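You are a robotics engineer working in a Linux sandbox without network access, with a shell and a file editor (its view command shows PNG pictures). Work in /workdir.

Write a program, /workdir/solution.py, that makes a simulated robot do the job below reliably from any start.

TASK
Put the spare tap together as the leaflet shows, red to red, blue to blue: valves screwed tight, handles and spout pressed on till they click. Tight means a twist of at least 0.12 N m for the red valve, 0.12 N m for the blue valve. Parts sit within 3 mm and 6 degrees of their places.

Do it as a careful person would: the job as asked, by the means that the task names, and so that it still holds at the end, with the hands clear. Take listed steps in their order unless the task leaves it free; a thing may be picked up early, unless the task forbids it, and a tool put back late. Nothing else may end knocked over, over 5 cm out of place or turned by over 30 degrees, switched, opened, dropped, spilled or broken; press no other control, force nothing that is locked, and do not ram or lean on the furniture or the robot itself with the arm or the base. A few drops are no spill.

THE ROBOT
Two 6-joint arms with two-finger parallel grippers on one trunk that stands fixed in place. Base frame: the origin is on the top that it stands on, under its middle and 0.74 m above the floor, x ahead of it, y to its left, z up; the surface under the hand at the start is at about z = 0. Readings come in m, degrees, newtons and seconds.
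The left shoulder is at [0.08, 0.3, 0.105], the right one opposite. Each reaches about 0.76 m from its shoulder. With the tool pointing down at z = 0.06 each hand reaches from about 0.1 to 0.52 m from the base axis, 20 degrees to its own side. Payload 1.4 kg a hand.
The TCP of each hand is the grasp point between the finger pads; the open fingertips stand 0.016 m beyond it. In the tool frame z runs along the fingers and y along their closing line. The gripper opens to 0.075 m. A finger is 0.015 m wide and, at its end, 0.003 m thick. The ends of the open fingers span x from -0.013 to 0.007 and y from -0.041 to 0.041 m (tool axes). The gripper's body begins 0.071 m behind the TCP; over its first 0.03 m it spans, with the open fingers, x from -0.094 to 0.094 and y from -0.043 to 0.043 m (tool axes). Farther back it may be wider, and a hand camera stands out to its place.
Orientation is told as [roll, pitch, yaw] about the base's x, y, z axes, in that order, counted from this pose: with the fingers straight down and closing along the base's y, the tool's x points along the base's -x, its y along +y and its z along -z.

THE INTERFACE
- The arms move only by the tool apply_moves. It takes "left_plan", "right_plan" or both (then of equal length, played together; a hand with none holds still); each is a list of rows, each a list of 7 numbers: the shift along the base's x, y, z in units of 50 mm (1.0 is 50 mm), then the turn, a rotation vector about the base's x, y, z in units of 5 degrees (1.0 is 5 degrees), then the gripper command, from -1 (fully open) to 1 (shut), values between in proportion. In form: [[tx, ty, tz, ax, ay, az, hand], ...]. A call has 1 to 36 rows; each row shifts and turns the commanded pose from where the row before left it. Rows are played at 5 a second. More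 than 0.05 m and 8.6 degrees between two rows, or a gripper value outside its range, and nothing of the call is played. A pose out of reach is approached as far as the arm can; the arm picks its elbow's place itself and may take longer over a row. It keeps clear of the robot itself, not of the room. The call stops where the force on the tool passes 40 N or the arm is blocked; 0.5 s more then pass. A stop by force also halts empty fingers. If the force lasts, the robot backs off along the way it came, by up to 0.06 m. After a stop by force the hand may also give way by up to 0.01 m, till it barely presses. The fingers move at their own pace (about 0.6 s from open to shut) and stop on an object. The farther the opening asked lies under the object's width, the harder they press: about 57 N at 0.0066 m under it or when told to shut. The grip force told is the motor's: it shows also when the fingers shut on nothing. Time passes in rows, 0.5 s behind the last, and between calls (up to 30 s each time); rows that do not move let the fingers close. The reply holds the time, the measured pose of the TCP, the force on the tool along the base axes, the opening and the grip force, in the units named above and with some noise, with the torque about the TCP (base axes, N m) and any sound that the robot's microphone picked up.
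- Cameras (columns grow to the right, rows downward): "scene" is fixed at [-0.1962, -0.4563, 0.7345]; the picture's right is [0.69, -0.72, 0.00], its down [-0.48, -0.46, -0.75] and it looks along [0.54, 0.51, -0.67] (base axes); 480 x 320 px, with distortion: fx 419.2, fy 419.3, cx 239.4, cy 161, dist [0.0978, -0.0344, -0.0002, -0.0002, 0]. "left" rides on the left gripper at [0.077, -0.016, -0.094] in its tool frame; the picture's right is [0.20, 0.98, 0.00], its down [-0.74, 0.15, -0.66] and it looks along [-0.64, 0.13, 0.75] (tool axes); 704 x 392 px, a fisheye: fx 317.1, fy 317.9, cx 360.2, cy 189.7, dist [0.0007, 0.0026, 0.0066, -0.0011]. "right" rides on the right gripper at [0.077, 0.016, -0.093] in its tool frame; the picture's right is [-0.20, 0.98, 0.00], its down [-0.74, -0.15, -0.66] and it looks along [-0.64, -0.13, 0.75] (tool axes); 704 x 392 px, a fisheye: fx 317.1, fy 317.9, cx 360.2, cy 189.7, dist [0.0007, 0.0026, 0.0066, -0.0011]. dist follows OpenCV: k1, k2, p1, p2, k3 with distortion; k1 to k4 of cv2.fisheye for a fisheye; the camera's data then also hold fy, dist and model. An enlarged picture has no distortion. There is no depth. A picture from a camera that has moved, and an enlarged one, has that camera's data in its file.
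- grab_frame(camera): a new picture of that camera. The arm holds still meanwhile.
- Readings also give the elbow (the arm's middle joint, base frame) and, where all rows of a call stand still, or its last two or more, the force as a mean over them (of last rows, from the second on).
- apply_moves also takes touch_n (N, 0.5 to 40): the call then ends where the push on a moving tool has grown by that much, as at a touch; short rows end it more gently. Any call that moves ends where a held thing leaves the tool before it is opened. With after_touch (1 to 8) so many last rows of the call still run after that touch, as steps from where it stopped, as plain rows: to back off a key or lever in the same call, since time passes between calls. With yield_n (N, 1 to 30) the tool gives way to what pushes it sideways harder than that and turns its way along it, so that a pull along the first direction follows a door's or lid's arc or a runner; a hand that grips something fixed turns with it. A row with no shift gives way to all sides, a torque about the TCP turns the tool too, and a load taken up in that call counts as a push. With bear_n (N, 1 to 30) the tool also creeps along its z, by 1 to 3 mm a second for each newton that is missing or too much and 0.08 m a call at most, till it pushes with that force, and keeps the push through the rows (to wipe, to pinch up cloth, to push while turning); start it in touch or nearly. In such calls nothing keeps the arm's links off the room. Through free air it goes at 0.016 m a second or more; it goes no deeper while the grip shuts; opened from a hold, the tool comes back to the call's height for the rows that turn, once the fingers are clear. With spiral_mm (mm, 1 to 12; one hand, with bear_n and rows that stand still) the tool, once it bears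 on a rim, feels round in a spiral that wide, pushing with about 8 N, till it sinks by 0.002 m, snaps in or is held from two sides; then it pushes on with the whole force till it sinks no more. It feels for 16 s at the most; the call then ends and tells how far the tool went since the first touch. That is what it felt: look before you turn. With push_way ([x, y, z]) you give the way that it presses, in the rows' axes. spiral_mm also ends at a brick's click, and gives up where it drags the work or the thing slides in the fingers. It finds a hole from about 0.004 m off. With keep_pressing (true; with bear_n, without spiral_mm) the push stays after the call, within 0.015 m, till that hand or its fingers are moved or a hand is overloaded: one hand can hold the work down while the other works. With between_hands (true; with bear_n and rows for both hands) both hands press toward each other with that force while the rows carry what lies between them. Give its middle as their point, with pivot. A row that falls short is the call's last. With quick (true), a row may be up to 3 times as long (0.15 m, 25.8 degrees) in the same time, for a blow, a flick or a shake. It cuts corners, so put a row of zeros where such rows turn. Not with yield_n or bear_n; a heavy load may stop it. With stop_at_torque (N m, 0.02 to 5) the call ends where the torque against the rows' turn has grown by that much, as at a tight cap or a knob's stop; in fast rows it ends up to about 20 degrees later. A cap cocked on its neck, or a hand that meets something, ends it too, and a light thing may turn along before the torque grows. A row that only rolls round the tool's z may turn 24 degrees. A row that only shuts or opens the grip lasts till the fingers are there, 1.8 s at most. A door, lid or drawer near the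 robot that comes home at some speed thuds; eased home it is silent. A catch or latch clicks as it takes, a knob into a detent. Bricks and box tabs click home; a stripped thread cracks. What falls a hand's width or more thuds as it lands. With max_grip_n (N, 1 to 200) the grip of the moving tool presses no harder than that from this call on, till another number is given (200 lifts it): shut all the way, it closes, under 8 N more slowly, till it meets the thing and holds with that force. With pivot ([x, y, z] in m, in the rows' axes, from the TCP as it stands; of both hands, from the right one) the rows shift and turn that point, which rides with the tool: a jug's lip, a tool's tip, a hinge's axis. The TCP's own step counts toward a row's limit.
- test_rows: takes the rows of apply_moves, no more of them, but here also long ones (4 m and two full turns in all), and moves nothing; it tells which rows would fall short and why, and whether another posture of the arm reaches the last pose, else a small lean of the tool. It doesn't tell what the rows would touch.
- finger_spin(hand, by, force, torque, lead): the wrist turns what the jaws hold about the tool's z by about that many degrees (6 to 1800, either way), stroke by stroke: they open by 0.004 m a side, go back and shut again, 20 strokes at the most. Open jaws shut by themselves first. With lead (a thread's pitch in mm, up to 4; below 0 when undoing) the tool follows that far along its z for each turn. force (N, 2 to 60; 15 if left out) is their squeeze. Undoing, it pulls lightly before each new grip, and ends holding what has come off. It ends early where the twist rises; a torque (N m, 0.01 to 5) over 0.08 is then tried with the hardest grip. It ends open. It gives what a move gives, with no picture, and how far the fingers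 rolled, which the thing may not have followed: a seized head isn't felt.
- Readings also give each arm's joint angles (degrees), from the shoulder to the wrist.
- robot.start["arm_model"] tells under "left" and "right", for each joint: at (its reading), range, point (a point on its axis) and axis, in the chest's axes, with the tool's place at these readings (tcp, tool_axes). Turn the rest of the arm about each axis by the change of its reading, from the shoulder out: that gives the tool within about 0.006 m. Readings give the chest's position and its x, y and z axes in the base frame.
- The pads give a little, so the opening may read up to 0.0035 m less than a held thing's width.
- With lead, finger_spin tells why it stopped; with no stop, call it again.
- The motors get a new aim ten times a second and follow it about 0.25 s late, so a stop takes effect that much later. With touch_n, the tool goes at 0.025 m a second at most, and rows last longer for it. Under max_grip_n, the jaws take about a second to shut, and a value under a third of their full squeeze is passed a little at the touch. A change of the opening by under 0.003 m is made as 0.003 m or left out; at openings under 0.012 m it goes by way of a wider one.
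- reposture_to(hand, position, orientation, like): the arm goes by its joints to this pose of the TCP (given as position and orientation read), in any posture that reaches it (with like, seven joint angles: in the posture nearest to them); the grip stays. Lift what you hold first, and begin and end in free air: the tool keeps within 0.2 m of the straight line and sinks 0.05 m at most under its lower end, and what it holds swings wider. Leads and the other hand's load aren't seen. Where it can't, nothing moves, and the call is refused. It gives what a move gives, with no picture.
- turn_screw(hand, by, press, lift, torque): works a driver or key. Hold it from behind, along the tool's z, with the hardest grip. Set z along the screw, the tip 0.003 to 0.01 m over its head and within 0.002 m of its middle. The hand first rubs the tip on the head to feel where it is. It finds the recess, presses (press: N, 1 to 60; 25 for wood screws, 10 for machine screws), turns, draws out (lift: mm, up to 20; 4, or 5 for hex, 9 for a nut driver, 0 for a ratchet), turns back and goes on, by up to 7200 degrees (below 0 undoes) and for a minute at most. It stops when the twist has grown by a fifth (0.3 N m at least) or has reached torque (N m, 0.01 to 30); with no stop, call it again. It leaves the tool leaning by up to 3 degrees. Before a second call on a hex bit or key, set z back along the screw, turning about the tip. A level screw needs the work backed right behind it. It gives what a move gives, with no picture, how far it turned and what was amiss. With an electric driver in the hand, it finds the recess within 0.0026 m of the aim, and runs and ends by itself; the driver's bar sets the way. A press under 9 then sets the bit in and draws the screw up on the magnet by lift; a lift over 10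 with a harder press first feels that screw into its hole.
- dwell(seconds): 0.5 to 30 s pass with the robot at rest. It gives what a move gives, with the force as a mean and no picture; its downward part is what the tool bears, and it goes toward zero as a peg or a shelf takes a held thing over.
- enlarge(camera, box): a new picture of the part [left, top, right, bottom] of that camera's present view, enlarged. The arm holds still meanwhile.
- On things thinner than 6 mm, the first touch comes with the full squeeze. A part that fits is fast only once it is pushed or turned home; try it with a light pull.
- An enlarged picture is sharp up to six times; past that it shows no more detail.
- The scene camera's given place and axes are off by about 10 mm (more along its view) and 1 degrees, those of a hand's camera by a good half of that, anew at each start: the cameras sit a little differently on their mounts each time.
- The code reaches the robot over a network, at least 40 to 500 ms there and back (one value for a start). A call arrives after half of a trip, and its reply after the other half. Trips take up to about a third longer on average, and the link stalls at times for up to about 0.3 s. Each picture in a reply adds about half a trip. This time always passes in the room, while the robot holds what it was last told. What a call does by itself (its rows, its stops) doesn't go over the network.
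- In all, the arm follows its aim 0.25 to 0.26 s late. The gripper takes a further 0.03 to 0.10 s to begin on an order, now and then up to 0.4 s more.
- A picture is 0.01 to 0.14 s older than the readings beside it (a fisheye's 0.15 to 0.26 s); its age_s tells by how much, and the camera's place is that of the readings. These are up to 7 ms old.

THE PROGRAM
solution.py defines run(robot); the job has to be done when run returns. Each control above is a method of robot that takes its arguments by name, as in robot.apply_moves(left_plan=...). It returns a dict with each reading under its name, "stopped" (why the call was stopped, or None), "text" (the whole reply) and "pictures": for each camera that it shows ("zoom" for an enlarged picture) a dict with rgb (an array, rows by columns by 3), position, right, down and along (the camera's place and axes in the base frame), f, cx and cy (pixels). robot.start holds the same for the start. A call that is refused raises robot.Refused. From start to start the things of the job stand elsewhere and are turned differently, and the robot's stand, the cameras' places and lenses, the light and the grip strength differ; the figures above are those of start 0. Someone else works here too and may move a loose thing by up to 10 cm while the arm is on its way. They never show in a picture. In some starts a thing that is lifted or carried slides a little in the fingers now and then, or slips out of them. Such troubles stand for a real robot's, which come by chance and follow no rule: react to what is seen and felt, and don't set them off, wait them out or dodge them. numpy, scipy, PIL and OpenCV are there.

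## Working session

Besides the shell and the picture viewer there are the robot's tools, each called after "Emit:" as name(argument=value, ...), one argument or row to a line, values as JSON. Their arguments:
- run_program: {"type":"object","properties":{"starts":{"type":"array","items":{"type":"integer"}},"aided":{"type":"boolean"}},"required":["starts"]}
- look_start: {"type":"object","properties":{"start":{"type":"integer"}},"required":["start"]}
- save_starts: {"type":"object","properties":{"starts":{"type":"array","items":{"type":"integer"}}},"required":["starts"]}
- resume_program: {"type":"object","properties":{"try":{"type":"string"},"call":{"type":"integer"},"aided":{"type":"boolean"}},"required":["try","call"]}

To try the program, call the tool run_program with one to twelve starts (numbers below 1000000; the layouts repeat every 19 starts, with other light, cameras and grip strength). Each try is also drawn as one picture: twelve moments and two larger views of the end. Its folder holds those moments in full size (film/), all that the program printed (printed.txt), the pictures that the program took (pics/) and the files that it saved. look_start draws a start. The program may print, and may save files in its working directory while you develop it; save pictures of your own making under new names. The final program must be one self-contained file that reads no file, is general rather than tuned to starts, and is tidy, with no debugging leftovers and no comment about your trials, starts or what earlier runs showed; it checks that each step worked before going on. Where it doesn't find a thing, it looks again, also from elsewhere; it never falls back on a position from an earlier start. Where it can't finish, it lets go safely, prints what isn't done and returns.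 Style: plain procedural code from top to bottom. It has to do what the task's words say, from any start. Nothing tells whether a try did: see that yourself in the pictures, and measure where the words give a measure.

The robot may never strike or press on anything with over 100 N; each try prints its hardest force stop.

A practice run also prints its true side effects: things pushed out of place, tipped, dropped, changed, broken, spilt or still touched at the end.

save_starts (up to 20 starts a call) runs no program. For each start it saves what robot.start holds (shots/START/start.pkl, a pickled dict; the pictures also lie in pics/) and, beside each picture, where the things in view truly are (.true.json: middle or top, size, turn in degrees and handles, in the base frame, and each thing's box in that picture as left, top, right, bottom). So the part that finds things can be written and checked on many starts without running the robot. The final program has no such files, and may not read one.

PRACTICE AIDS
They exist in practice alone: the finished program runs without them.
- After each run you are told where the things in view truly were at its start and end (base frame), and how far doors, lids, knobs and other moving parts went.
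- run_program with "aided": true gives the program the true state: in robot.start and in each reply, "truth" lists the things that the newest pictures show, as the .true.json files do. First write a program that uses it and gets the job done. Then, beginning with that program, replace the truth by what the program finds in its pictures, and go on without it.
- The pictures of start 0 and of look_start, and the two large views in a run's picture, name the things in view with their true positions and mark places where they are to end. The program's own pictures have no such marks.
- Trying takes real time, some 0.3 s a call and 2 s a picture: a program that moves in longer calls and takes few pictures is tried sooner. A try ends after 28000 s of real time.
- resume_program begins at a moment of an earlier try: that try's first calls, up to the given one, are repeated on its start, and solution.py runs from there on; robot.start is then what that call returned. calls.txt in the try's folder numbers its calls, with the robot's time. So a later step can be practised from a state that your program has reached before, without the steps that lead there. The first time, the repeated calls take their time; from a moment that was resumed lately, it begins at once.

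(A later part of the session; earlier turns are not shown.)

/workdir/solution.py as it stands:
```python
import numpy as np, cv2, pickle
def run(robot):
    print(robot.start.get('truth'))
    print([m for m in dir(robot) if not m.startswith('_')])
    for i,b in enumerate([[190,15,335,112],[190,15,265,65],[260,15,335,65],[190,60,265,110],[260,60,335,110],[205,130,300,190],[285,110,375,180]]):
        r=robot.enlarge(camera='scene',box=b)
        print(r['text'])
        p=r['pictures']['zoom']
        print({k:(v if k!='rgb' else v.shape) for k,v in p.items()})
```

Emit:
run_program(
  starts=[1],
  aided=true,
)

```text
start 1: the program ran to its end; ended at 1 s after 7 calls; force stops 0; side effects: none; picture: runs/003_start1/film.png
truly, at the start (base frame, m): valve shroud middle [0.142, 0.243, 0.014], turned -32.0 degrees; valve shroud middle [0.229, 0.424, 0.014], turned 11.0 degrees; red valve middle [0.389, -0.229, 0.013], turned 84.0 degrees; red cross handle middle [0.071, 0.148, 0.014], turned -144.0 degrees; blue valve middle [0.228, -0.217, 0.011], turned -5.0 degrees; blue cross handle middle [0.3, 0.31, 0.014], turned -42.0 degrees; swan spout middle [0.234, -0.157, 0.089], turned -88.0 degrees; valve holder middle [0.293, -0.225, 0.014], turned -84.0 degrees; filter spout middle [0.337, 0.498, 0.085], turned -30.0 degrees; spout holder middle [0.31, 0.53, 0.013], turned -90.0 degrees; hose connector middle [0.27, 0.53, 0.036], turned -90.0 degrees; tap leaflet middle [0.539, 0.025, 0.133], turned -90.0 degrees; flow knob middle [0.18, 0.53, 0.011], turned -90.0 degrees; filter housing middle [0.375, 0.635, 0.051], turned -90.0 degrees; filter housing middle [0.28, 0.635, 0.051], turned -90.0 degrees; filter housing middle [0.185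, 0.635, 0.051], turned -90.0 degrees
truly, at the end (base frame, m): valve shroud middle [0.142, 0.243, 0.014], turned -32.0 degrees; valve shroud middle [0.229, 0.424, 0.014], turned 11.0 degrees; red valve middle [0.389, -0.229, 0.013], turned 84.0 degrees; red cross handle middle [0.071, 0.148, 0.014], turned -144.0 degrees; blue valve middle [0.228, -0.217, 0.011], turned -5.0 degrees; blue cross handle middle [0.3, 0.31, 0.014], turned -42.0 degrees; swan spout middle [0.234, -0.157, 0.089], turned -88.0 degrees; valve holder middle [0.293, -0.225, 0.014], turned -84.0 degrees; filter spout middle [0.337, 0.498, 0.085], turned -30.0 degrees; spout holder middle [0.31, 0.53, 0.013], turned -90.0 degrees; hose connector middle [0.27, 0.53, 0.036], turned -90.0 degrees; tap leaflet middle [0.539, 0.025, 0.133], turned -90.0 degrees; flow knob middle [0.18, 0.53, 0.011], turned -90.0 degrees; filter housing middle [0.375, 0.635, 0.051], turned -90.0 degrees; filter housing middle [0.28, 0.635, 0.051], turned -90.0 degrees; filter housing middle [0.185, 0.635, 0.051], turned -90.0 degrees
0.0, 'tilt': 0, 'foot_top_z': [0.0, 0.102]}, {'name': 'filter housing', 'centre': [0.28, 0.635, 0.051], 'size': [0.056, 0.056, 0.102], 'yaw': -90.0, 'tilt': 0, 'foot_top_z': [0.0, 0.102]}, {'name': 'filter housing', 'centre': [0.185, 0.635, 0.051], 'size': [0.056, 0.056, 0.102], 'yaw': -90.0, 'tilt': 0, 'foot_top_z': [0.0, 0.102]}]
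['Refused', 'start']
3.33 times; it has an f, cx and cy of its own
{'position': array([-0.2779,  0.0293,  1.3527]), 'right': array([ 0.0757, -0.9971,  0.    ]), 'down': array([-0.9299, -0.0706, -0.361 ]), 'along': array([ 0.3599,  0.0273, -0.9326]), 'f': 1394.2, 'cx': 163.7, 'cy': 480.9, 'age_s': 0.111, 'rgb': (320, 480, 3)}
6.44 times; it has an f, cx and cy of its own
{'position': array([-0.2779,  0.0293,  1.3527]), 'right': array([ 0.0757, -0.9971,  0.    ]), 'down': array([-0.9299, -0.0706, -0.361 ]), 'along': array([ 0.3599,  0.0273, -0.9326]), 'f': 2698.0, 'cx': 316.0, 'cy': 931.2, 'age_s': 0.121, 'rgb': (320, 480, 3)}
6.46 times; it has an f, cx and cy of its own
{'position': array([-0.2779,  0.0293,  1.3527]), 'right': array([ 0.0757, -0.9971,  0.    ]), 'down': array([-0.9299, -0.0706, -0.361 ]), 'along': array([ 0.3599,  0.0273, -0.9326]), 'f': 2706.6, 'cx': -131.8, 'cy': 932.7, 'age_s': 0.074, 'rgb': (320, 480, 3)}
6.42 times; it has an f, cx and cy of its own
{'position': array([-0.2779,  0.0293,  1.3527]), 'right': array([ 0.0757, -0.9971,  0.    ]), 'down': array([-0.9299, -0.0706, -0.361 ]), 'along': array([ 0.3599,  0.0273, -0.9326]), 'f': 2689.4, 'cx': 316.0, 'cy': 645.3, 'age_s': 0.084, 'rgb': (320, 480, 3)}
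6.44 times; it has an f, cx and cy of its own
{'position': array([-0.2779,  0.0293,  1.3527]), 'right': array([ 0.0757, -0.9971,  0.    ]), 'down': array([-0.9299, -0.0706, -0.361 ]), 'along': array([ 0.3599,  0.0273, -0.9326]), 'f': 2698.0, 'cx': -131.9, 'cy': 646.1, 'age_s': 0.094, 'rgb': (320, 480, 3)}
5.06 times; it has an f, cx and cy of its own
{'position': array([-0.2779,  0.0293,  1.3527]), 'right': array([ 0.0757, -0.9971,  0.    ]), 'down': array([-0.9299, -0.0706, -0.361 ]), 'along': array([ 0.3599,  0.0273, -0.9326]), 'f': 2122.3, 'cx': 173.8, 'cy': 164.9, 'age_s': 0.094, 'rgb': (320, 480, 3)}
4.58 times; it has an f, cx and cy of its own
{'position': array([-0.2779,  0.0293,  1.3527]), 'right': array([ 0.0757, -0.9971,  0.    ]), 'down': array([-0.9299, -0.0706, -0.361 ]), 'along': array([ 0.3599,  0.0273, -0.9326]), 'f': 1921.3, 'cx': -172.1, 'cy': 233.0, 'age_s': 0.114, 'rgb': (320, 480, 3)}
```

```bash
cd /workdir; ls runs/003_start1 runs/003_start1/*/; cat runs/003_start1/calls.txt; python3 -c "
import cv2,numpy as np,glob
f=sorted(glob.glob('runs/003_start1/pics/*zoom*.png'));print(f)
I=[cv2.resize(cv2.imread(x),None,fx=1.6,fy=1.6,interpolation=cv2.INTER_CUBIC) for x in f]
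cv2.imwrite('v/a.png',np.vstack([np.hstack(I[1:3]),np.hstack(I[3:5])]))
cv2.imwrite('v/b.png',np.hstack(I[5:7]))
"
```

```text
runs/003_start1:
calls.txt
film
film.png
pics
printed.txt
solution.py

runs/003_start1/film/:
00_0s.png
01_0s.png
02_0s.png
03_0s.png
04_0s.png
05_0s.png
06_1s.png
07_1s.png
08_1s.png
09_1s.png
10_1s.png
11_1s.png

runs/003_start1/pics/:
000_left.json
000_left.png
000_right.json
000_right.png
000_scene.json
000_scene.png
001_zoom.json
001_zoom.png
002_zoom.json
002_zoom.png
003_zoom.json
003_zoom.png
004_zoom.json
004_zoom.png
005_zoom.json
005_zoom.png
006_zoom.json
006_zoom.png
007_zoom.json
007_zoom.png
1 0.1 s enlarge
2 0.3 s enlarge
3 0.5 s enlarge
4 0.7 s enlarge
5 0.9 s enlarge
6 1.1 s enlarge
7 1.4 s enlarge
['runs/003_start1/pics/001_zoom.png', 'runs/003_start1/pics/002_zoom.png', 'runs/003_start1/pics/003_zoom.png', 'runs/003_start1/pics/004_zoom.png', 'runs/003_start1/pics/005_zoom.png', 'runs/003_start1/pics/006_zoom.png', 'runs/003_start1/pics/007_zoom.png']
```

View /workdir/v/a.png

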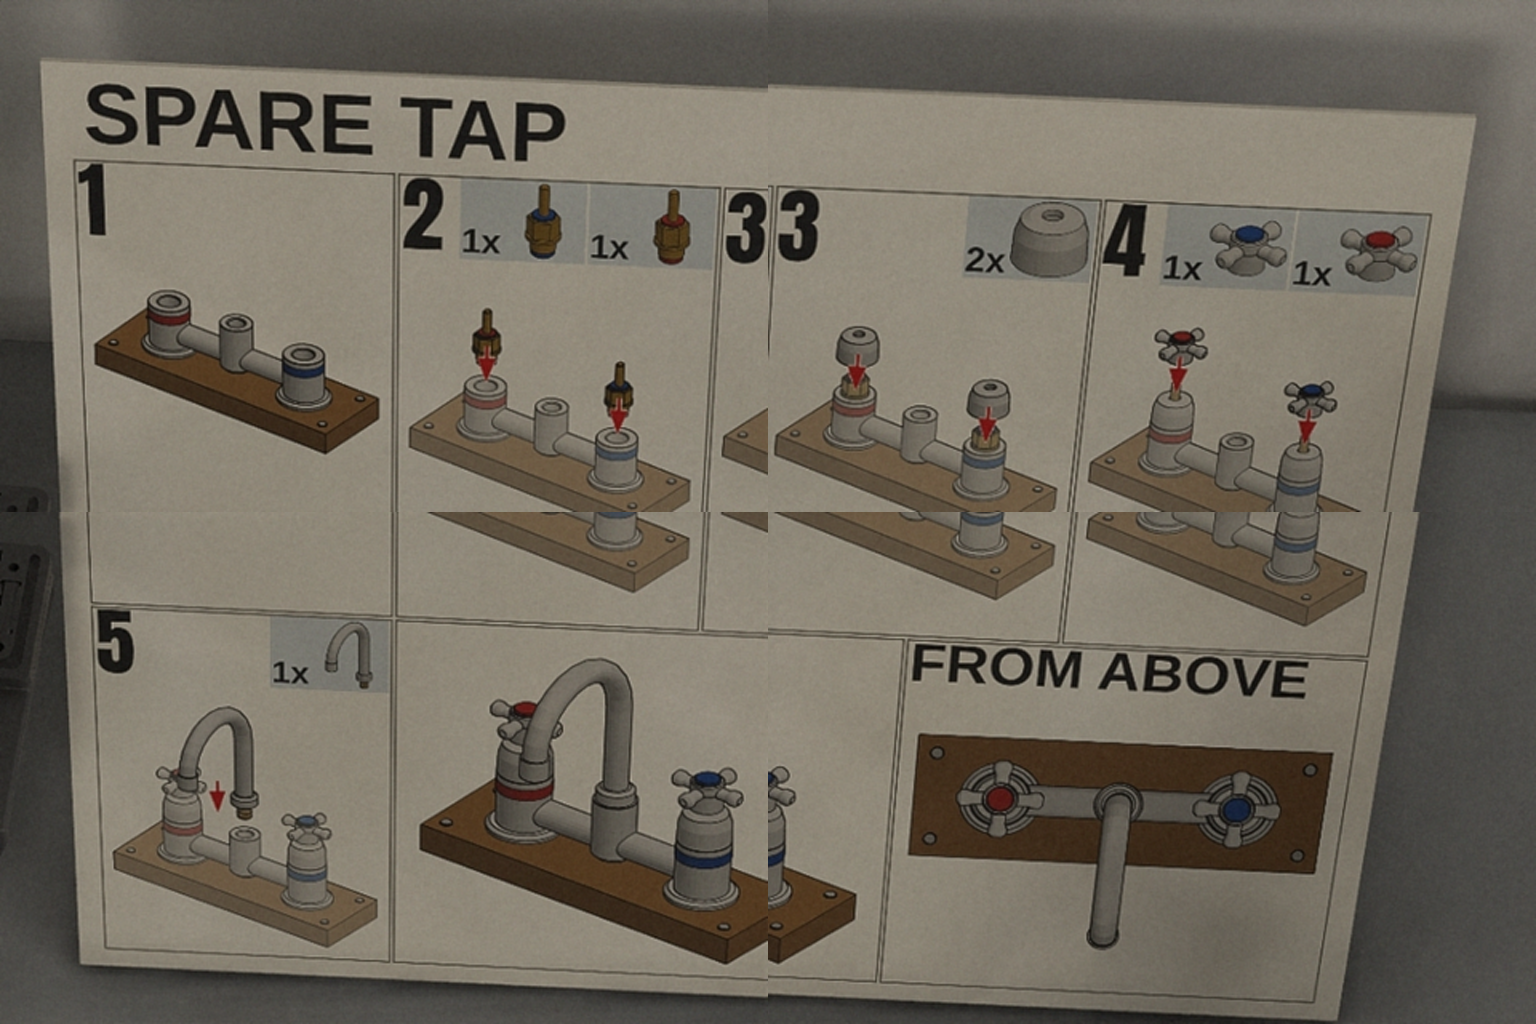

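View /workdir/v/b.png

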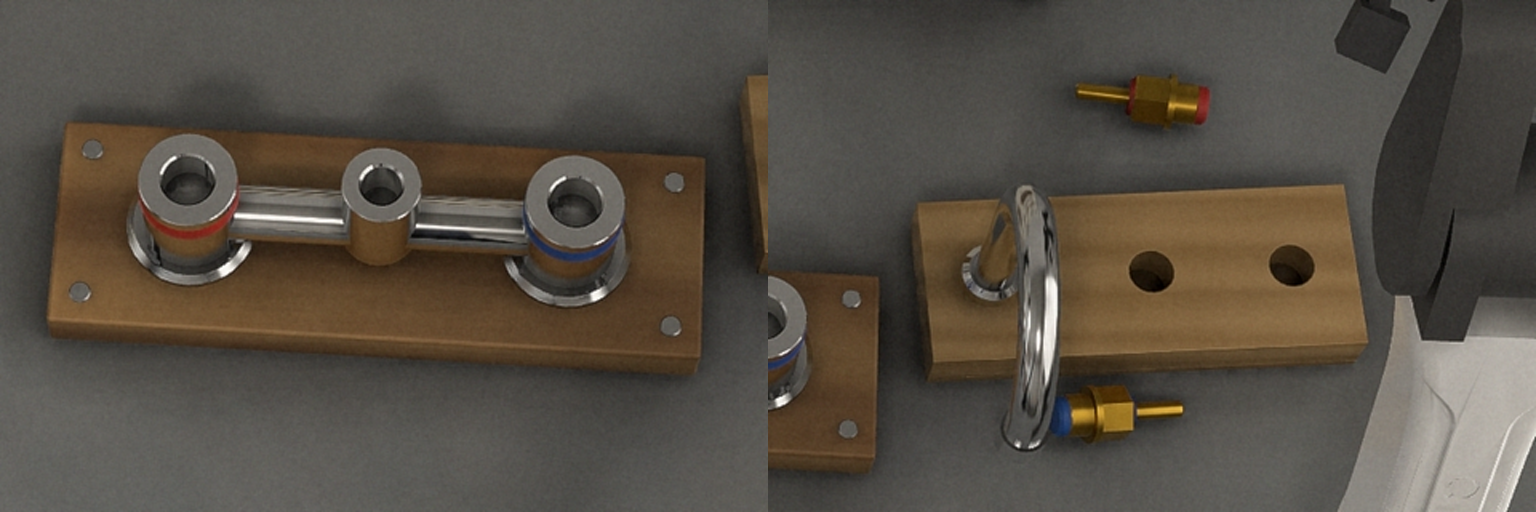

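View /workdir/runs/003_start1/film.png

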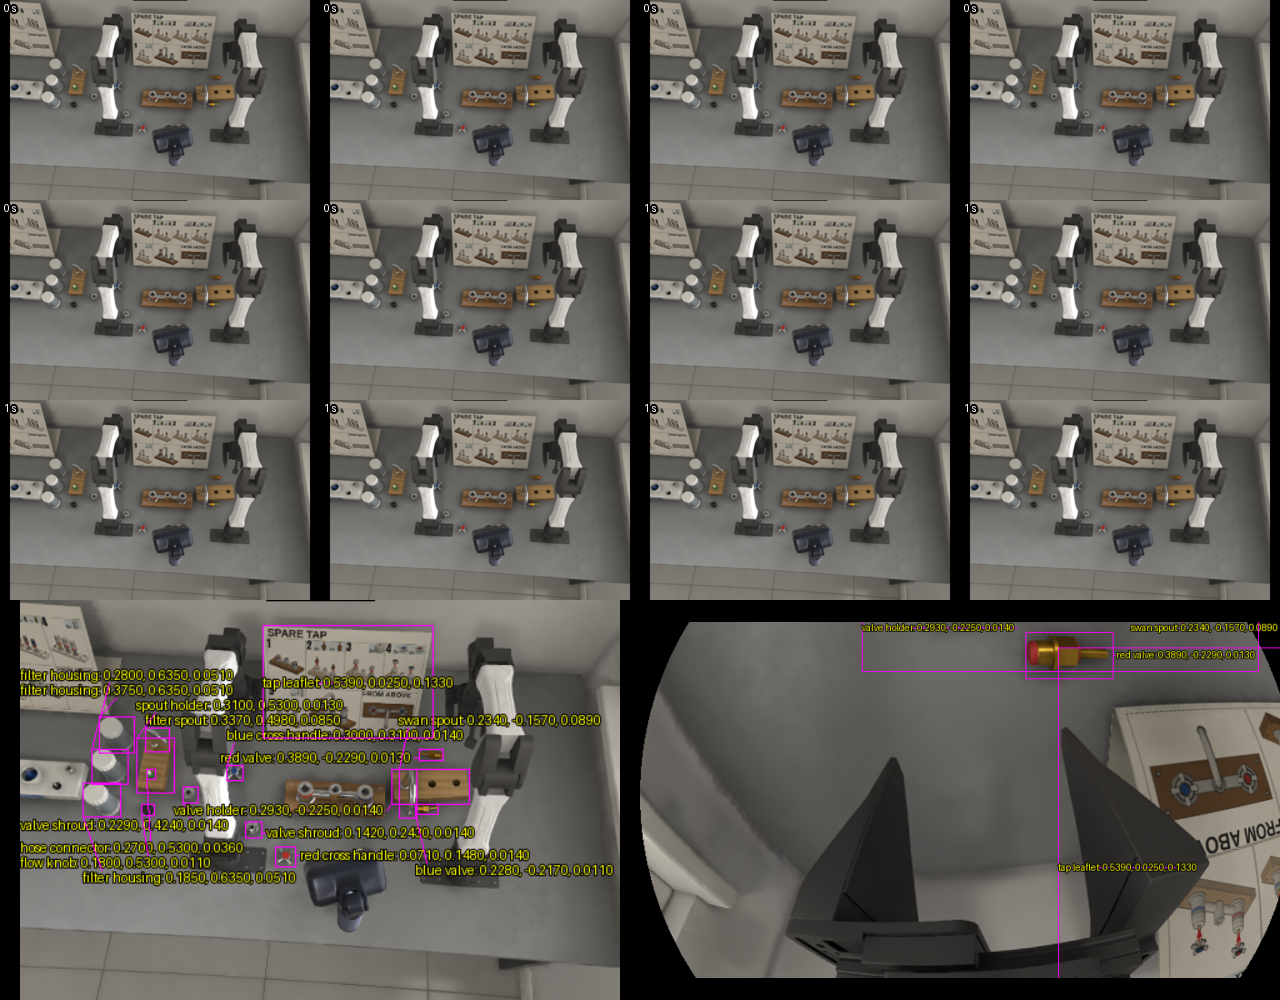

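```bash
cd /workdir
cat > dev/base.py <<'E'
import numpy as np, cv2, pickle, time
from scipy.spatial.transform import Rotation as Rot
DOWN=np.diag([-1.,1.,-1.])
def rot(v): return Rot.from_rotvec(np.asarray(v,float)).as_matrix()
def rvec(R): return Rot.from_matrix(R).as_rotvec()
def rpy(a): return Rot.from_euler('xyz',a,degrees=True).as_matrix()@DOWN
def pose(r,h): return np.array(r[h+'_position'],float), rpy(r[h+'_orientation'])
def ik(h,p,R):
    s=1. if h=='left' else -1.
    W=p+R@np.array([-0.0436,0,-0.1665])
    d=W[:2]-np.array([0.06,0.3*s]); a=np.arctan2(d[1],d[0]); r=np.hypot(*d)
    A=rot([0,0,-a])@R
    z=A[:,2]
    j5=np.arcsin(z[1]); phi=np.arctan2(z[0],z[2])%(2*np.pi)
    if phi>1.6*np.pi: phi-=2*np.pi
    u=r-0.02-0.074*np.sin(phi); v=W[2]-0.105-0.074*np.cos(phi)
    D=np.hypot(u,v); c=(D*D-0.264**2-0.2523**2)/(2*0.264*0.2523)
    if abs(c)>1: return None
    e=np.arccos(c); j2=np.arctan2(u,v)-np.arctan2(0.2523*np.sin(e),0.264+0.2523*c)
    j3=e+np.radians(13.75); j4=phi-j2-j3
    x0=rot([0,phi-np.pi,0])@np.array([-1.,0,0])
    j6=np.arctan2(np.cross(x0,A[:,0])@z,x0@A[:,0])
    return np.degrees([-s*a,j2,j3,j4,np.pi/2+s*j5,-s*j6])
LOG=[]
def call(robot,name,**k):
    t=time.time()
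    r=getattr(robot,name)(**k)
    LOG.append((name,k,r))
    return r
def save():
    pickle.dump(LOG,open('log.pkl','wb'))
CMD={}
def rows_to(p0,R0,p,R,g,step=0.04,ang=8.,extra=0):
    w=np.degrees(rvec(R@R0.T)); n=int(max(1,np.ceil(np.linalg.norm(p-p0)/step),np.ceil(np.linalg.norm(w)/ang)))
    return [list((p-p0)/n/0.05)+list(w/n/5)+[g]]*n+[[0]*6+[g]]*extra
def go(robot,h,p,R,g=-1,step=0.04,ang=8.,extra=0,**k):
    p=np.array(p,float)
    if h not in CMD: CMD[h]=pose(robot.start,h)
    rows=rows_to(*CMD[h],p,R,g,step,ang,extra)
    r=call(robot,'apply_moves',**{h+'_plan':rows},**k)
    CMD[h]=(p,R)
    pm,Rm=pose(r,h)
    print(h,'t',r['time'],'dp',np.round((pm-p)*1000,1),'dr',np.round(np.degrees(rvec(Rm@R.T)),1),'F',r[h+'_wrist_force'],'q',r[h+'_joint angles'],'ik',np.round(ik(h,pm,Rm),1),r['stopped'],list(r.get('pictures',{})))
    return r
E
cat dev/base.py > solution.py; cat >> solution.py <<'E'
def run(robot):
    LOG.append(('start',{},robot.start))
    h='right'
    r=go(robot,h,[0.398,-0.298,0.131],DOWN); print(r['text'])
    r=go(robot,h,[0.398,-0.298,0.131],DOWN)
    r=go(robot,h,[0.398,-0.298,0.16],DOWN)
    r=go(robot,h,[0.398,-0.298,0.16],DOWN)
    r=go(robot,h,[0.398,-0.298,0.10],DOWN)
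    r=go(robot,h,[0.398,-0.298,0.10],DOWN)
    for i in range(4): r=go(robot,h,[0.398,-0.298,0.102+0.002*i],DOWN)
    for i in range(4): r=go(robot,h,[0.398,-0.296+0.002*i,0.108],DOWN)
    r=go(robot,h,[0.398,-0.298,0.10],rpy([0,0,40]))
    r=go(robot,h,[0.398,-0.298,0.10],rpy([0,-30,0]))
    r=go(robot,h,[0.398,-0.298,0.10],rpy([20,0,0]))
    h='left'
    r=go(robot,h,[0.3,0.25,0.15],rpy([0,0,-30]))
    r=call(robot,'grab_frame',camera=h); print(r['text'], r.keys())
    for p,o in [([0.25,0.14,0.14],[0,0,-45]),([0.28,0.12,0.12],[0,0,-45]),([0.28,0.12,0.12],[0,0,0]),([0.28,0.12,0.12],[0,0,-90]),([0.26,0.04,0.13],[0,0,-30]),([0.26,0.04,0.13],[0,0,-100]),([0.2,0.04,0.14],[0,0,0]),([0.26,0.04,0.15],[0,-20,-45]),([0.26,0.04,0.15],[20,0,-45]),([0.28,0.12,0.12],[0,0,-45])]:
        r=go(robot,h,p,rpy(o))
        r=call(robot,'grab_frame',camera=h)
    r=call(robot,'enlarge',camera=h,box=[250,50,490,190]); print(r['text'],{k:(v if k!='rgb' else v.shape) for k,v in r['pictures']['zoom'].items()})
    r=call(robot,'enlarge',camera=h,box=[0,0,240,140]); print(r['text'],{k:(v if k!='rgb' else v.shape) for k,v in r['pictures']['zoom'].items()})
    r=call(robot,'test_rows',left_plan=[[4,0,0,0,0,0,-1]]); print(r)
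    save()
E
```

```text
(no output)
```

Emit:
run_program(
  starts=[1],
  aided=true,
)

```text
start 1: the program ran to its end; ended at 42 s after 42 calls; force stops 0; side effects: none; picture: runs/004_start1/film.png
truly, at the start (base frame, m): valve shroud middle [0.142, 0.243, 0.014], turned -32.0 degrees; valve shroud middle [0.229, 0.424, 0.014], turned 11.0 degrees; red valve middle [0.389, -0.229, 0.013], turned 84.0 degrees; red cross handle middle [0.071, 0.148, 0.014], turned -144.0 degrees; blue valve middle [0.228, -0.217, 0.011], turned -5.0 degrees; blue cross handle middle [0.3, 0.31, 0.014], turned -42.0 degrees; swan spout middle [0.234, -0.157, 0.089], turned -88.0 degrees; valve holder middle [0.293, -0.225, 0.014], turned -84.0 degrees; filter spout middle [0.337, 0.498, 0.085], turned -30.0 degrees; spout holder middle [0.31, 0.53, 0.013], turned -90.0 degrees; hose connector middle [0.27, 0.53, 0.036], turned -90.0 degrees; tap leaflet middle [0.539, 0.025, 0.133], turned -90.0 degrees; flow knob middle [0.18, 0.53, 0.011], turned -90.0 degrees; filter housing middle [0.375, 0.635, 0.051], turned -90.0 degrees; filter housing middle [0.28, 0.635, 0.051], turned -90.0 degrees; filter housing middle [0.185, 0.635, 0.051], turned -90.0 degrees
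truly, at the end (base frame, m): valve shroud middle [0.142, 0.243, 0.014], turned -32.0 degrees; valve shroud middle [0.229, 0.424, 0.014], turned 11.0 degrees; red valve middle [0.389, -0.229, 0.013], turned 84.0 degrees; red cross handle middle [0.071, 0.148, 0.014], turned -144.0 degrees; blue valve middle [0.228, -0.217, 0.011], turned -5.0 degrees; blue cross handle middle [0.3, 0.31, 0.014], turned -42.0 degrees; swan spout middle [0.234, -0.157, 0.089], turned -88.0 degrees; valve holder middle [0.293, -0.225, 0.014], turned -84.0 degrees; tap leaflet middle [0.539, 0.025, 0.133], turned -90.0 degrees; filter spout middle [0.337, 0.498, 0.085], turned -30.0 degrees; hose connector middle [0.27, 0.53, 0.036], turned -90.0 degrees; spout holder middle [0.31, 0.53, 0.013], turned -90.0 degrees; flow knob middle [0.18, 0.53, 0.011], turned -90.0 degrees
737 ]), 'f': 355.8, 'cx': 762.8, 'cy': 762.8, 'age_s': 0.186, 'rgb': (704, 704, 3)}
{'stopped': None, 'text': 'left hand would fall short: row 1 (row 1: joint 4 at its end (1 is at the shoulder); short by 0.057 m and 0.0 degrees; no clear posture reaches the last pose from here; it does with the tool turned by [0.0, -15.0, 1.0] degrees about the base axes)', 'left hand would fall short': 'row 1 (row 1: joint 4 at its end (1 is at the shoulder); short by 0.057 m and 0.0 degrees; no clear posture reaches the last pose from here; it does with the tool turned by [0.0, -15.0, 1.0] degrees about the base axes)', 'truth': [{'name': 'valve shroud', 'centre': [0.142, 0.243, 0.014], 'size': [0.039, 0.039, 0.027], 'yaw': -32.0, 'tilt': 0, 'foot_top_z': [0.0, 0.027]}, {'name': 'valve shroud', 'centre': [0.229, 0.424, 0.014], 'size': [0.039, 0.039, 0.027], 'yaw': 11.0, 'tilt': 0, 'foot_top_z': [0.0, 0.027]}, {'name': 'red valve',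 'centre': [0.389, -0.229, 0.013], 'size': [0.027, 0.027, 0.062], 'yaw': 84.0, 'tilt': 93, 'foot_top_z': [-0.002, 0.028]}, {'name': 'red cross handle', 'centre': [0.071, 0.148, 0.014], 'size': [0.057, 0.057, 0.027], 'yaw': -144.0, 'tilt': 0, 'foot_top_z': [0.0, 0.027]}, {'name': 'blue valve', 'centre': [0.228, -0.217, 0.011], 'size': [0.027, 0.027, 0.062], 'yaw': -5.0, 'tilt': 99, 'foot_top_z': [-0.012, 0.034]}, {'name': 'blue cross handle', 'centre': [0.3, 0.31, 0.014], 'size': [0.057, 0.057, 0.027], 'yaw': -42.0, 'tilt': 0, 'foot_top_z': [0.0, 0.027]}, {'name': 'swan spout', 'centre': [0.234, -0.157, 0.089], 'size': [0.028, 0.125, 0.166], 'yaw': -88.0, 'tilt': 2, 'foot_top_z': [0.003, 0.174]}, {'name': 'valve holder', 'centre': [0.293, -0.225, 0.014], 'size': [0.2, 0.08, 0.027], 'yaw': -84.0, 'tilt': 0, 'foot_top_z': [0.0, 0.027]}, {'name': 'tap leaflet', 'centre': [0.539, 0.025, 0.133], 'size': [0.42, 0.193, 0.265], 'yaw': -90.0, 'tilt': 0, 'foot_top_z': [0.0, 0.265]}, {'name': 'filter spout', 'centre': [0.337, 0.498, 0.085], 'size': [0.018, 0.085, 0.159], 'yaw': -30.0, 'tilt': 3, 'foot_top_z': [0.004, 0.167]}, {'name': 'hose connector', 'centre': [0.27, 0.53, 0.036], 'size': [0.019, 0.019, 0.05], 'yaw': -90.0, 'tilt': 0, 'foot_top_z': [0.011, 0.061]}, {'name': 'spout holder', 'centre': [0.31, 0.53, 0.013], 'size': [0.07, 0.15, 0.025], 'yaw': -90.0, 'tilt': 0, 'foot_top_z': [0.0, 0.025]}, {'name': 'flow knob', 'centre': [0.18, 0.53, 0.011], 'size': [0.028, 0.028, 0.021], 'yaw': -90.0, 'tilt': 0, 'foot_top_z': [0.0, 0.021]}], 'pictures': {}}
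```

```bash
cd /workdir; d=$(ls -d runs/* | tail -1); ls $d; cat $d/printed.txt | cut -c1-400
```

```text
calls.txt
film
film.png
log.pkl
pics
printed.txt
solution.py
right t 0.8 dp [ 0.1  0.  -0.3] dr [ 0.2 -0.  -0.2] F [-0.4, -0.3, 0.2] q [0.2, 24.9, 0.0, 72.8, 82.3, 89.8, 0.4] ik [ 0.2 24.8 72.9 82.3 89.8  0.4] None []
time: 0.8
left_position: [0.3996, 0.2975, 0.1168]
left_orientation: [-0.2, -0.4, 0.1]
left_wrist_force: [-0.5, -1.4, 0.3]
left_torque: [-0.01, 0.02, 0.01]
left_finger_gap: 0.075
left_gripper_force: 0.0
left_joint angles: [0.3, 24.6, 0.0, 76.4, 78.6, 89.8, 0.4]
left_elbow: [0.1901, 0.299, 0.3449]
right_position: [0.3981, -0.298, 0.1307]
right_orientation: [0.2, 0.0, -0.2]
right_wrist_force: [-0.4, -0.3, 0.2]
right_torque: [0.01, -0.03, 0.0]
right_finger_gap: 0.075
right_gripper_force: 0.1
right_joint angles: [0.2, 24.9, 0.0, 72.8, 82.3, 89.8, 0.4]
right_elbow: [0.191, -0.3, 0.3441]
right joints allow a turn about the tool's z of: [120.0, -120.0]
chest position: [0.0001, 0.0, 0.105]
chest axes: [[1.0, 0.0, 0.0], [0.0, 1.0, 0.0], [0.0, 0.0, 1.0]]
right t 1.7 dp [ 0.1  0.  -0.3] dr [ 0.2 -0.  -0.2] F [0.0, -0.3, 0.1] q [0.2, 24.9, 0.0, 72.8, 82.3, 89.8, 0.4] ik [ 0.2 24.8 72.9 82.3 89.8  0.4] None []
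right t 2.5 dp [-0.6 -0.1 -5.9] dr [ 0.2 -0.1 -0.2] F [-2.6, 0.0, -0.3] q [0.2, 25.6, 0.0, 66.4, 87.9, 89.8, 0.4] ik [ 0.2 25.5 66.5 87.9 89.8  0.4] None []
right t 3.4 dp [-0.3 -0.2 -5.5] dr [ 0.2 -0.2 -0.2] F [-0.8, -0.2, -0.6] q [0.2, 25.6, 0.0, 66.3, 87.9, 89.8, 0.4] ik [ 0.2 25.5 66.4 87.9 89.8  0.4] None []
right t 4.4 dp [ 1.2  0.  -5.7] dr [ 0.2 -0.  -0.2] F [0.1, 1.1, 0.5] q [0.2, 25.0, 0.0, 81.1, 74.0, 89.8, 0.4] ik [ 0.2 24.8 81.2 74.  89.8  0.4] None []
right t 5.3 dp [ 1.   0.  -5.7] dr [ 0.2  0.1 -0.1] F [1.3, 0.0, 0.1] q [0.2, 24.9, 0.0, 81.1, 74.0, 89.8, 0.4] ik [ 0.2 24.8 81.1 74.1 89.8  0.3] None []
right t 6.1 dp [ 0.8  0.1 -6.8] dr [ 0.2  0.1 -0.2] F [-0.2, 0.3, -0.5] q [0.2, 24.9, 0.0, 80.9, 74.3, 89.8, 0.4] ik [ 0.2 24.8 81.  74.3 89.8  0.4] None []
right t 7.0 dp [ 1.2  0.  -6.7] dr [ 0.2  0.1 -0.2] F [-0.4, -0.3, -0.3] q [0.2, 24.9, 0.0, 80.4, 74.7, 89.8, 0.4] ik [ 0.2 24.9 80.4 74.8 89.8  0.4] None []
right t 7.8 dp [ 0.4 -0.1 -6.9] dr [ 0.2 -0.  -0.2] F [-0.3, 0.1, 0.6] q [0.2, 24.7, 0.0, 80.3, 75.0, 89.8, 0.4] ik [ 0.2 24.6 80.4 75.  89.8  0.4] None []
right t 8.7 dp [ 0.9 -0.1 -6.3] dr [ 0.2 -0.  -0.2] F [-0.1, 0.4, -0.2] q [0.2, 24.7, 0.0, 79.7, 75.5, 89.8, 0.4] ik [ 0.2 24.7 79.7 75.6 89.8  0.4] None []
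right t 9.5 dp [ 0.1 -0.6 -7.1] dr [ 0.2 -0.  -0.1] F [0.0, -0.1, -0.1] q [0.4, 24.6, 0.0, 80.0, 75.4, 89.8, 0.5] ik [ 0.4 24.5 80.1 75.4 89.8  0.5] None []
right t 10.4 dp [ 0.  -0.1 -6.9] dr [0.2 0.  0. ] F [0.4, 0.4, 0.2] q [0.8, 24.6, 0.0, 80.0, 75.4, 89.8, 0.8] ik [ 0.8 24.5 80.1 75.4 89.8  0.8] None []
right t 11.2 dp [-0.2 -0.2 -7.1] dr [0.2 0.  0. ] F [1.3, -0.1, -0.1] q [1.1, 24.6, 0.0, 80.0, 75.4, 89.8, 1.1] ik [ 1.1 24.4 80.2 75.3 89.8  1.1] None []
right t 12.1 dp [-0.3 -0.7 -7.2] dr [ 0.2  0.1 -0. ] F [0.1, 0.2, 0.4] q [1.3, 24.6, 0.0, 80.1, 75.4, 89.8, 1.3] ik [ 1.3 24.5 80.1 75.4 89.8  1.3] None []
right t 13.7 dp [-0.6  0.  -6.7] dr [-0.  -0.3 -0.1] F [0.5, 0.1, 0.0] q [4.6, 22.2, 0.0, 85.2, 72.4, 90.0, -35.2] ik [  4.6  22.   85.3  72.4  90.  -35.3] None []
right t 15.8 dp [-0.4  0.4 -6.8] dr [ 0.1 -0.3  0.3] F [1.7, -0.9, -0.2] q [0.4, -2.9, 0.0, 117.2, 35.5, 90.0, 0.2] ik [  0.4  -3.1 117.3  35.5  90.    0.2] None []
right t 17.4 dp [-1.7 -0.2 -6. ] dr [-0.1 -0.4 -0.5] F [-1.4, 1.1, 0.0] q [-8.3, 25.7, 0.0, 82.2, 74.5, 70.3, -8.3] ik [-8.3 25.5 82.4 74.5 70.2 -8.3] None []
left t 18.9 dp [-0.4  1.  -0.1] dr [-0.1  0.2  0.4] F [1.2, 0.1, 1.1] q [14.2, 3.4, 0.0, 95.4, 81.3, 89.8, -15.4] ik [ 14.2   3.4  95.4  81.4  89.8 -15.4] None []
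taken dict_keys(['stopped', 'text', 'taken', 'truth', 'pictures'])
left t 20.5 dp [ 0.   0.2 -0.6] dr [-0.1  0.1 -0.2] F [-0.3, 0.3, -0.3] q [40.8, 4.3, 0.0, 96.8, 78.9, 89.9, -4.4] ik [40.8  4.3 96.8 78.9 89.9 -4.4] None []
left t 21.8 dp [-1.4  0.3  0.1] dr [-0.1 -0.   0.1] F [-0.4, -0.2, 0.1] q [40.1, 11.9, 0.0, 92.5, 75.5, 89.9, -4.8] ik [40.1 11.7 92.6 75.5 89.9 -4.8] None []
left t 23.9 dp [-0.4  0.4 -0.7] dr [-0.1  0.1 -0.1] F [1.5, 0.1, 0.9] q [34.2, 10.4, 0.0, 94.6, 75.1, 89.9, 34.1] ik [34.2 10.2 94.8 75.1 89.9 34.1] None []
left t 27.1 dp [-0.6  0.6 -0.1] dr [0.3 0.2 0.4] F [0.4, -1.1, 0.2] q [45.5, 9.3, 0.0, 95.8, 75.3, 90.1, -44.1] ik [ 45.5   9.2  95.8  75.4  90.1 -44.1] None []
left t 29.6 dp [ 0.9 -0.2  0. ] dr [-0.2 -0.2 -0.2] F [-1.2, -0.3, 0.0] q [49.8, 21.5, 0.0, 77.8, 80.4, 90.0, 19.6] ik [49.8 21.5 77.7 80.5 90.  19.6] None []
left t 32.2 dp [-0.2  0.2  0.2] dr [ 0.3 -0.1  0.3] F [-0.2, -0.8, -0.2] q [57.7, 19.5, 0.0, 80.5, 80.2, 90.2, -42.1] ik [ 57.7  19.5  80.5  80.2  90.2 -42. ] None []
left t 35.7 dp [-0.2 -0.5  0.7] dr [ 0.2  0.2 -0.2] F [0.0, -1.6, 0.2] q [54.8, 10.5, 0.0, 89.5, 80.2, 89.9, 54.6] ik [54.8 10.5 89.5 80.3 90.  54.6] None []
left t 38.0 dp [-0.2  0.2  0.7] dr [0.3 0.  0.1] F [-0.5, -0.7, -0.4] q [52.9, 3.7, 0.0, 94.8, 61.9, 92.8, 7.4] ik [52.9  3.6 94.8 62.  92.9  7.4] None []
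left t 39.6 dp [-0.9  0.2  0.6] dr [-2.7  0.2 -0.7] F [-0.7, 1.1, -0.9] q [59.7, 24.4, 0.0, 70.5, 87.8, 107.9, 14.7] ik [ 59.7  24.4  70.6  87.8 107.9  14.7] None []
left t 41.1 dp [-0.5  0.6 -0.6] dr [-2.6 -0.1  0.4] F [1.6, -0.7, 0.6] q [39.0, 10.4, 0.0, 94.1, 73.8, 88.0, -5.6] ik [39.  10.3 94.2 73.7 88.  -5.6] None []
2.60 times; it has an f, cx and cy of its own {'position': array([0.2129, 0.169 , 0.2119]), 'right': array([ 0.5408,  0.8403, -0.0372]), 'down': array([ 0.6338, -0.378 ,  0.6749]), 'along': array([ 0.553 , -0.3885, -0.737 ]), 'f': 823.2, 'cx': 319.9, 'cy': 557.5, 'age_s': 0.166, 'rgb': (704, 704, 3)}
1.12 times; it has an f, cx and cy of its own {'position': array([0.2129, 0.169 , 0.2119]), 'right': array([ 0.5408,  0.8403, -0.0371]), 'down': array([ 0.6338, -0.3781,  0.6748]), 'along': array([ 0.553 , -0.3884, -0.737 ]), 'f': 355.8, 'cx': 762.8, 'cy': 762.8, 'age_s': 0.186, 'rgb': (704, 704, 3)}
{'stopped': None, 'text': 'left hand would fall short: row 1 (row 1: joint 4 at its end (1 is at the shoulder); short by 0.057 m and 0.0 degrees; no clear posture reaches the last pose from here; it does with the tool turned by [0.0, -15.0, 1.0] degrees about the base axes)', 'left hand would fall short': 'row 1 (row 1: joint 4 at its end (1 is at the shoulder); short by 0.057 m and 0.0 degrees; n
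```

```bash
cd /workdir; cat > dev/sheet.py <<'E'
import sys,cv2,numpy as np
def sheet(ims,out,cols=2,w=None,labels=None):
    H=max(i.shape[0] for i in ims);W=max(i.shape[1] for i in ims)
    t=[]
    for k,i in enumerate(ims):
        c=np.zeros((H,W,3),np.uint8); c[:i.shape[0],:i.shape[1]]=i if i.ndim==3 else i[...,None]
        if w: c=cv2.resize(c,(w,int(H*w/W)),interpolation=cv2.INTER_AREA if w<W else cv2.INTER_CUBIC)
        if labels: cv2.putText(c,str(labels[k]),(4,16),0,0.5,(0,255,255),1)
        t.append(c)
    while len(t)%cols: t.append(np.zeros_like(t[0]))
    cv2.imwrite(out,np.vstack([np.hstack(t[i:i+cols]) for i in range(0,len(t),cols)]))
if __name__=='__main__':
    out,cols,w=sys.argv[1],int(sys.argv[2]),int(sys.argv[3]); f=sys.argv[4:]
    sheet([cv2.imread(x) for x in f],out,cols,w or None,[x.split('/')[-1][:-4] for x in f])
E
ls runs/004_start1/pics/*.png; python3 dev/sheet.py v/a.png 2 0 runs/004_start1/pics/00[1-6]_left.png;  python3 dev/sheet.py v/b.png 2 0 runs/004_start1/pics/*zoom.png
```

```text
runs/004_start1/pics/000_left.png
runs/004_start1/pics/000_right.png
runs/004_start1/pics/000_scene.png
runs/004_start1/pics/022_left.png
runs/004_start1/pics/024_left.png
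runs/004_start1/pics/027_left.png
runs/004_start1/pics/029_left.png
runs/004_start1/pics/032_left.png
runs/004_start1/pics/034_left.png
runs/004_start1/pics/037_left.png
runs/004_start1/pics/039_left.png
runs/004_start1/pics/042_left.png
runs/004_start1/pics/044_left.png
runs/004_start1/pics/046_left.png
runs/004_start1/pics/047_zoom.png
runs/004_start1/pics/048_zoom.png[ WARN:0@0.007] global loadsave.cpp:275 findDecoder imread_('runs/004_start1/pics/00[1-6]_left.png'): can't open/read file: check file path/integrity
Traceback (most recent call last):
  File "/workdir/dev/sheet.py", line 14, in <module>
    sheet([cv2.imread(x) for x in f],out,cols,w or None,[x.split('/')[-1][:-4] for x in f])
    ~~~~~^^^^^^^^^^^^^^^^^^^^^^^^^^^^^^^^^^^^^^^^^^^^^^^^^^^^^^^^^^^^^^^^^^^^^^^^^^^^^^^^^^
  File "/workdir/dev/sheet.py", line 3, in sheet
    H=max(i.shape[0] for i in ims);W=max(i.shape[1] for i in ims)
  File "/workdir/dev/sheet.py", line 3, in <genexpr>
    H=max(i.shape[0] for i in ims);W=max(i.shape[1] for i in ims)
          ^^^^^^^
AttributeError: 'NoneType' object has no attribute 'shape'
```

View /workdir/v/a.png

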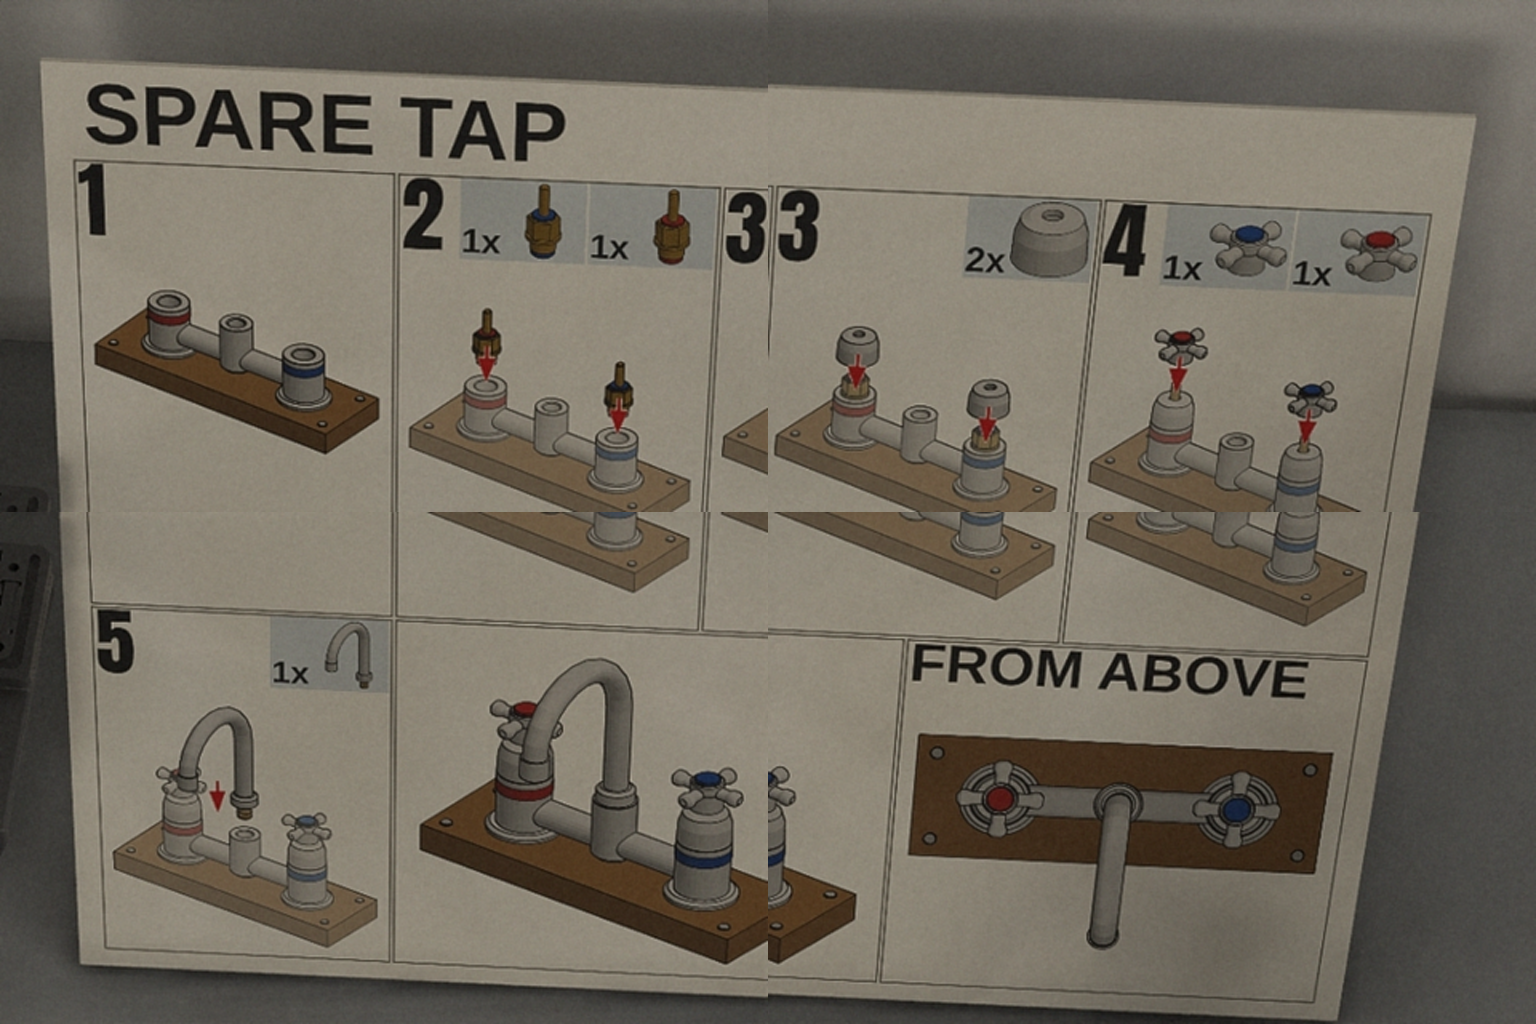

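View /workdir/v/b.png

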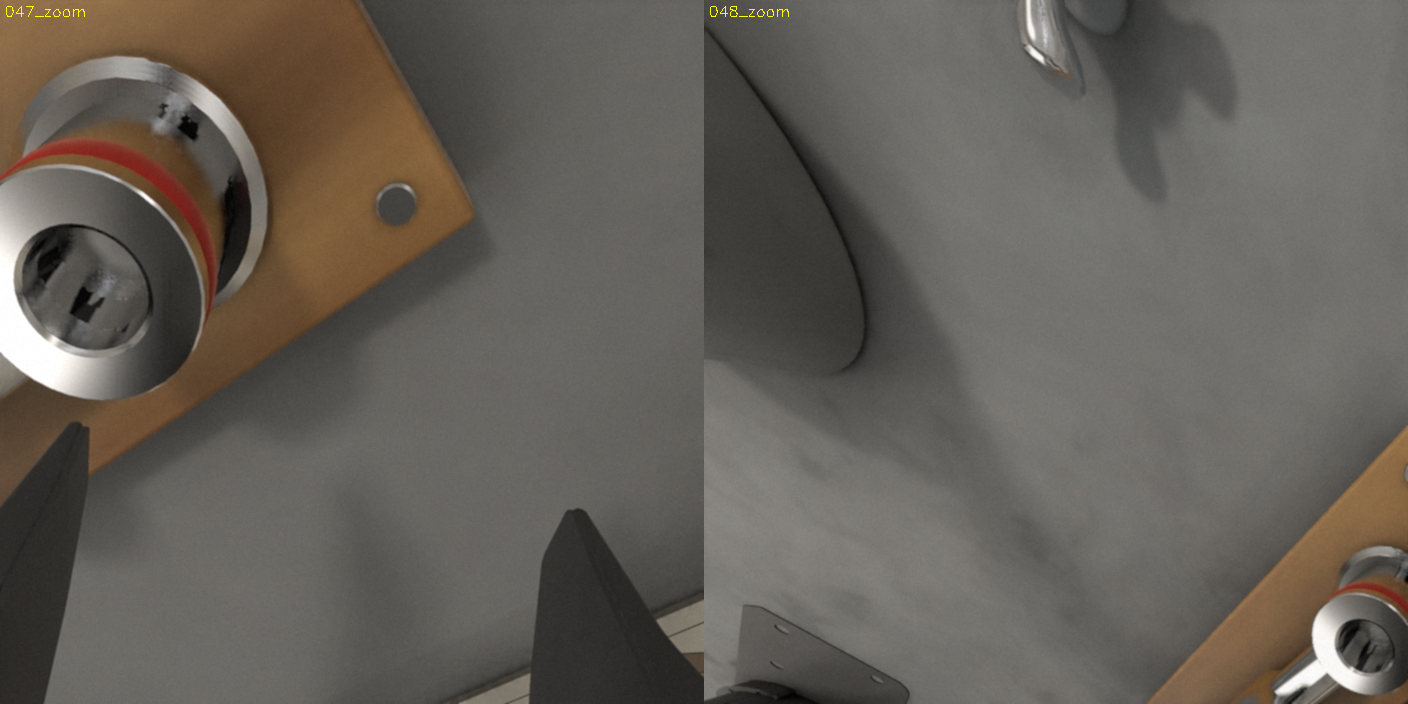

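```bash
cd /workdir; python3 dev/sheet.py v/a.png 2 0 runs/004_start1/pics/0{24,27,29,32,34,37,39,42}_left.png
```

```text
(no output)
```

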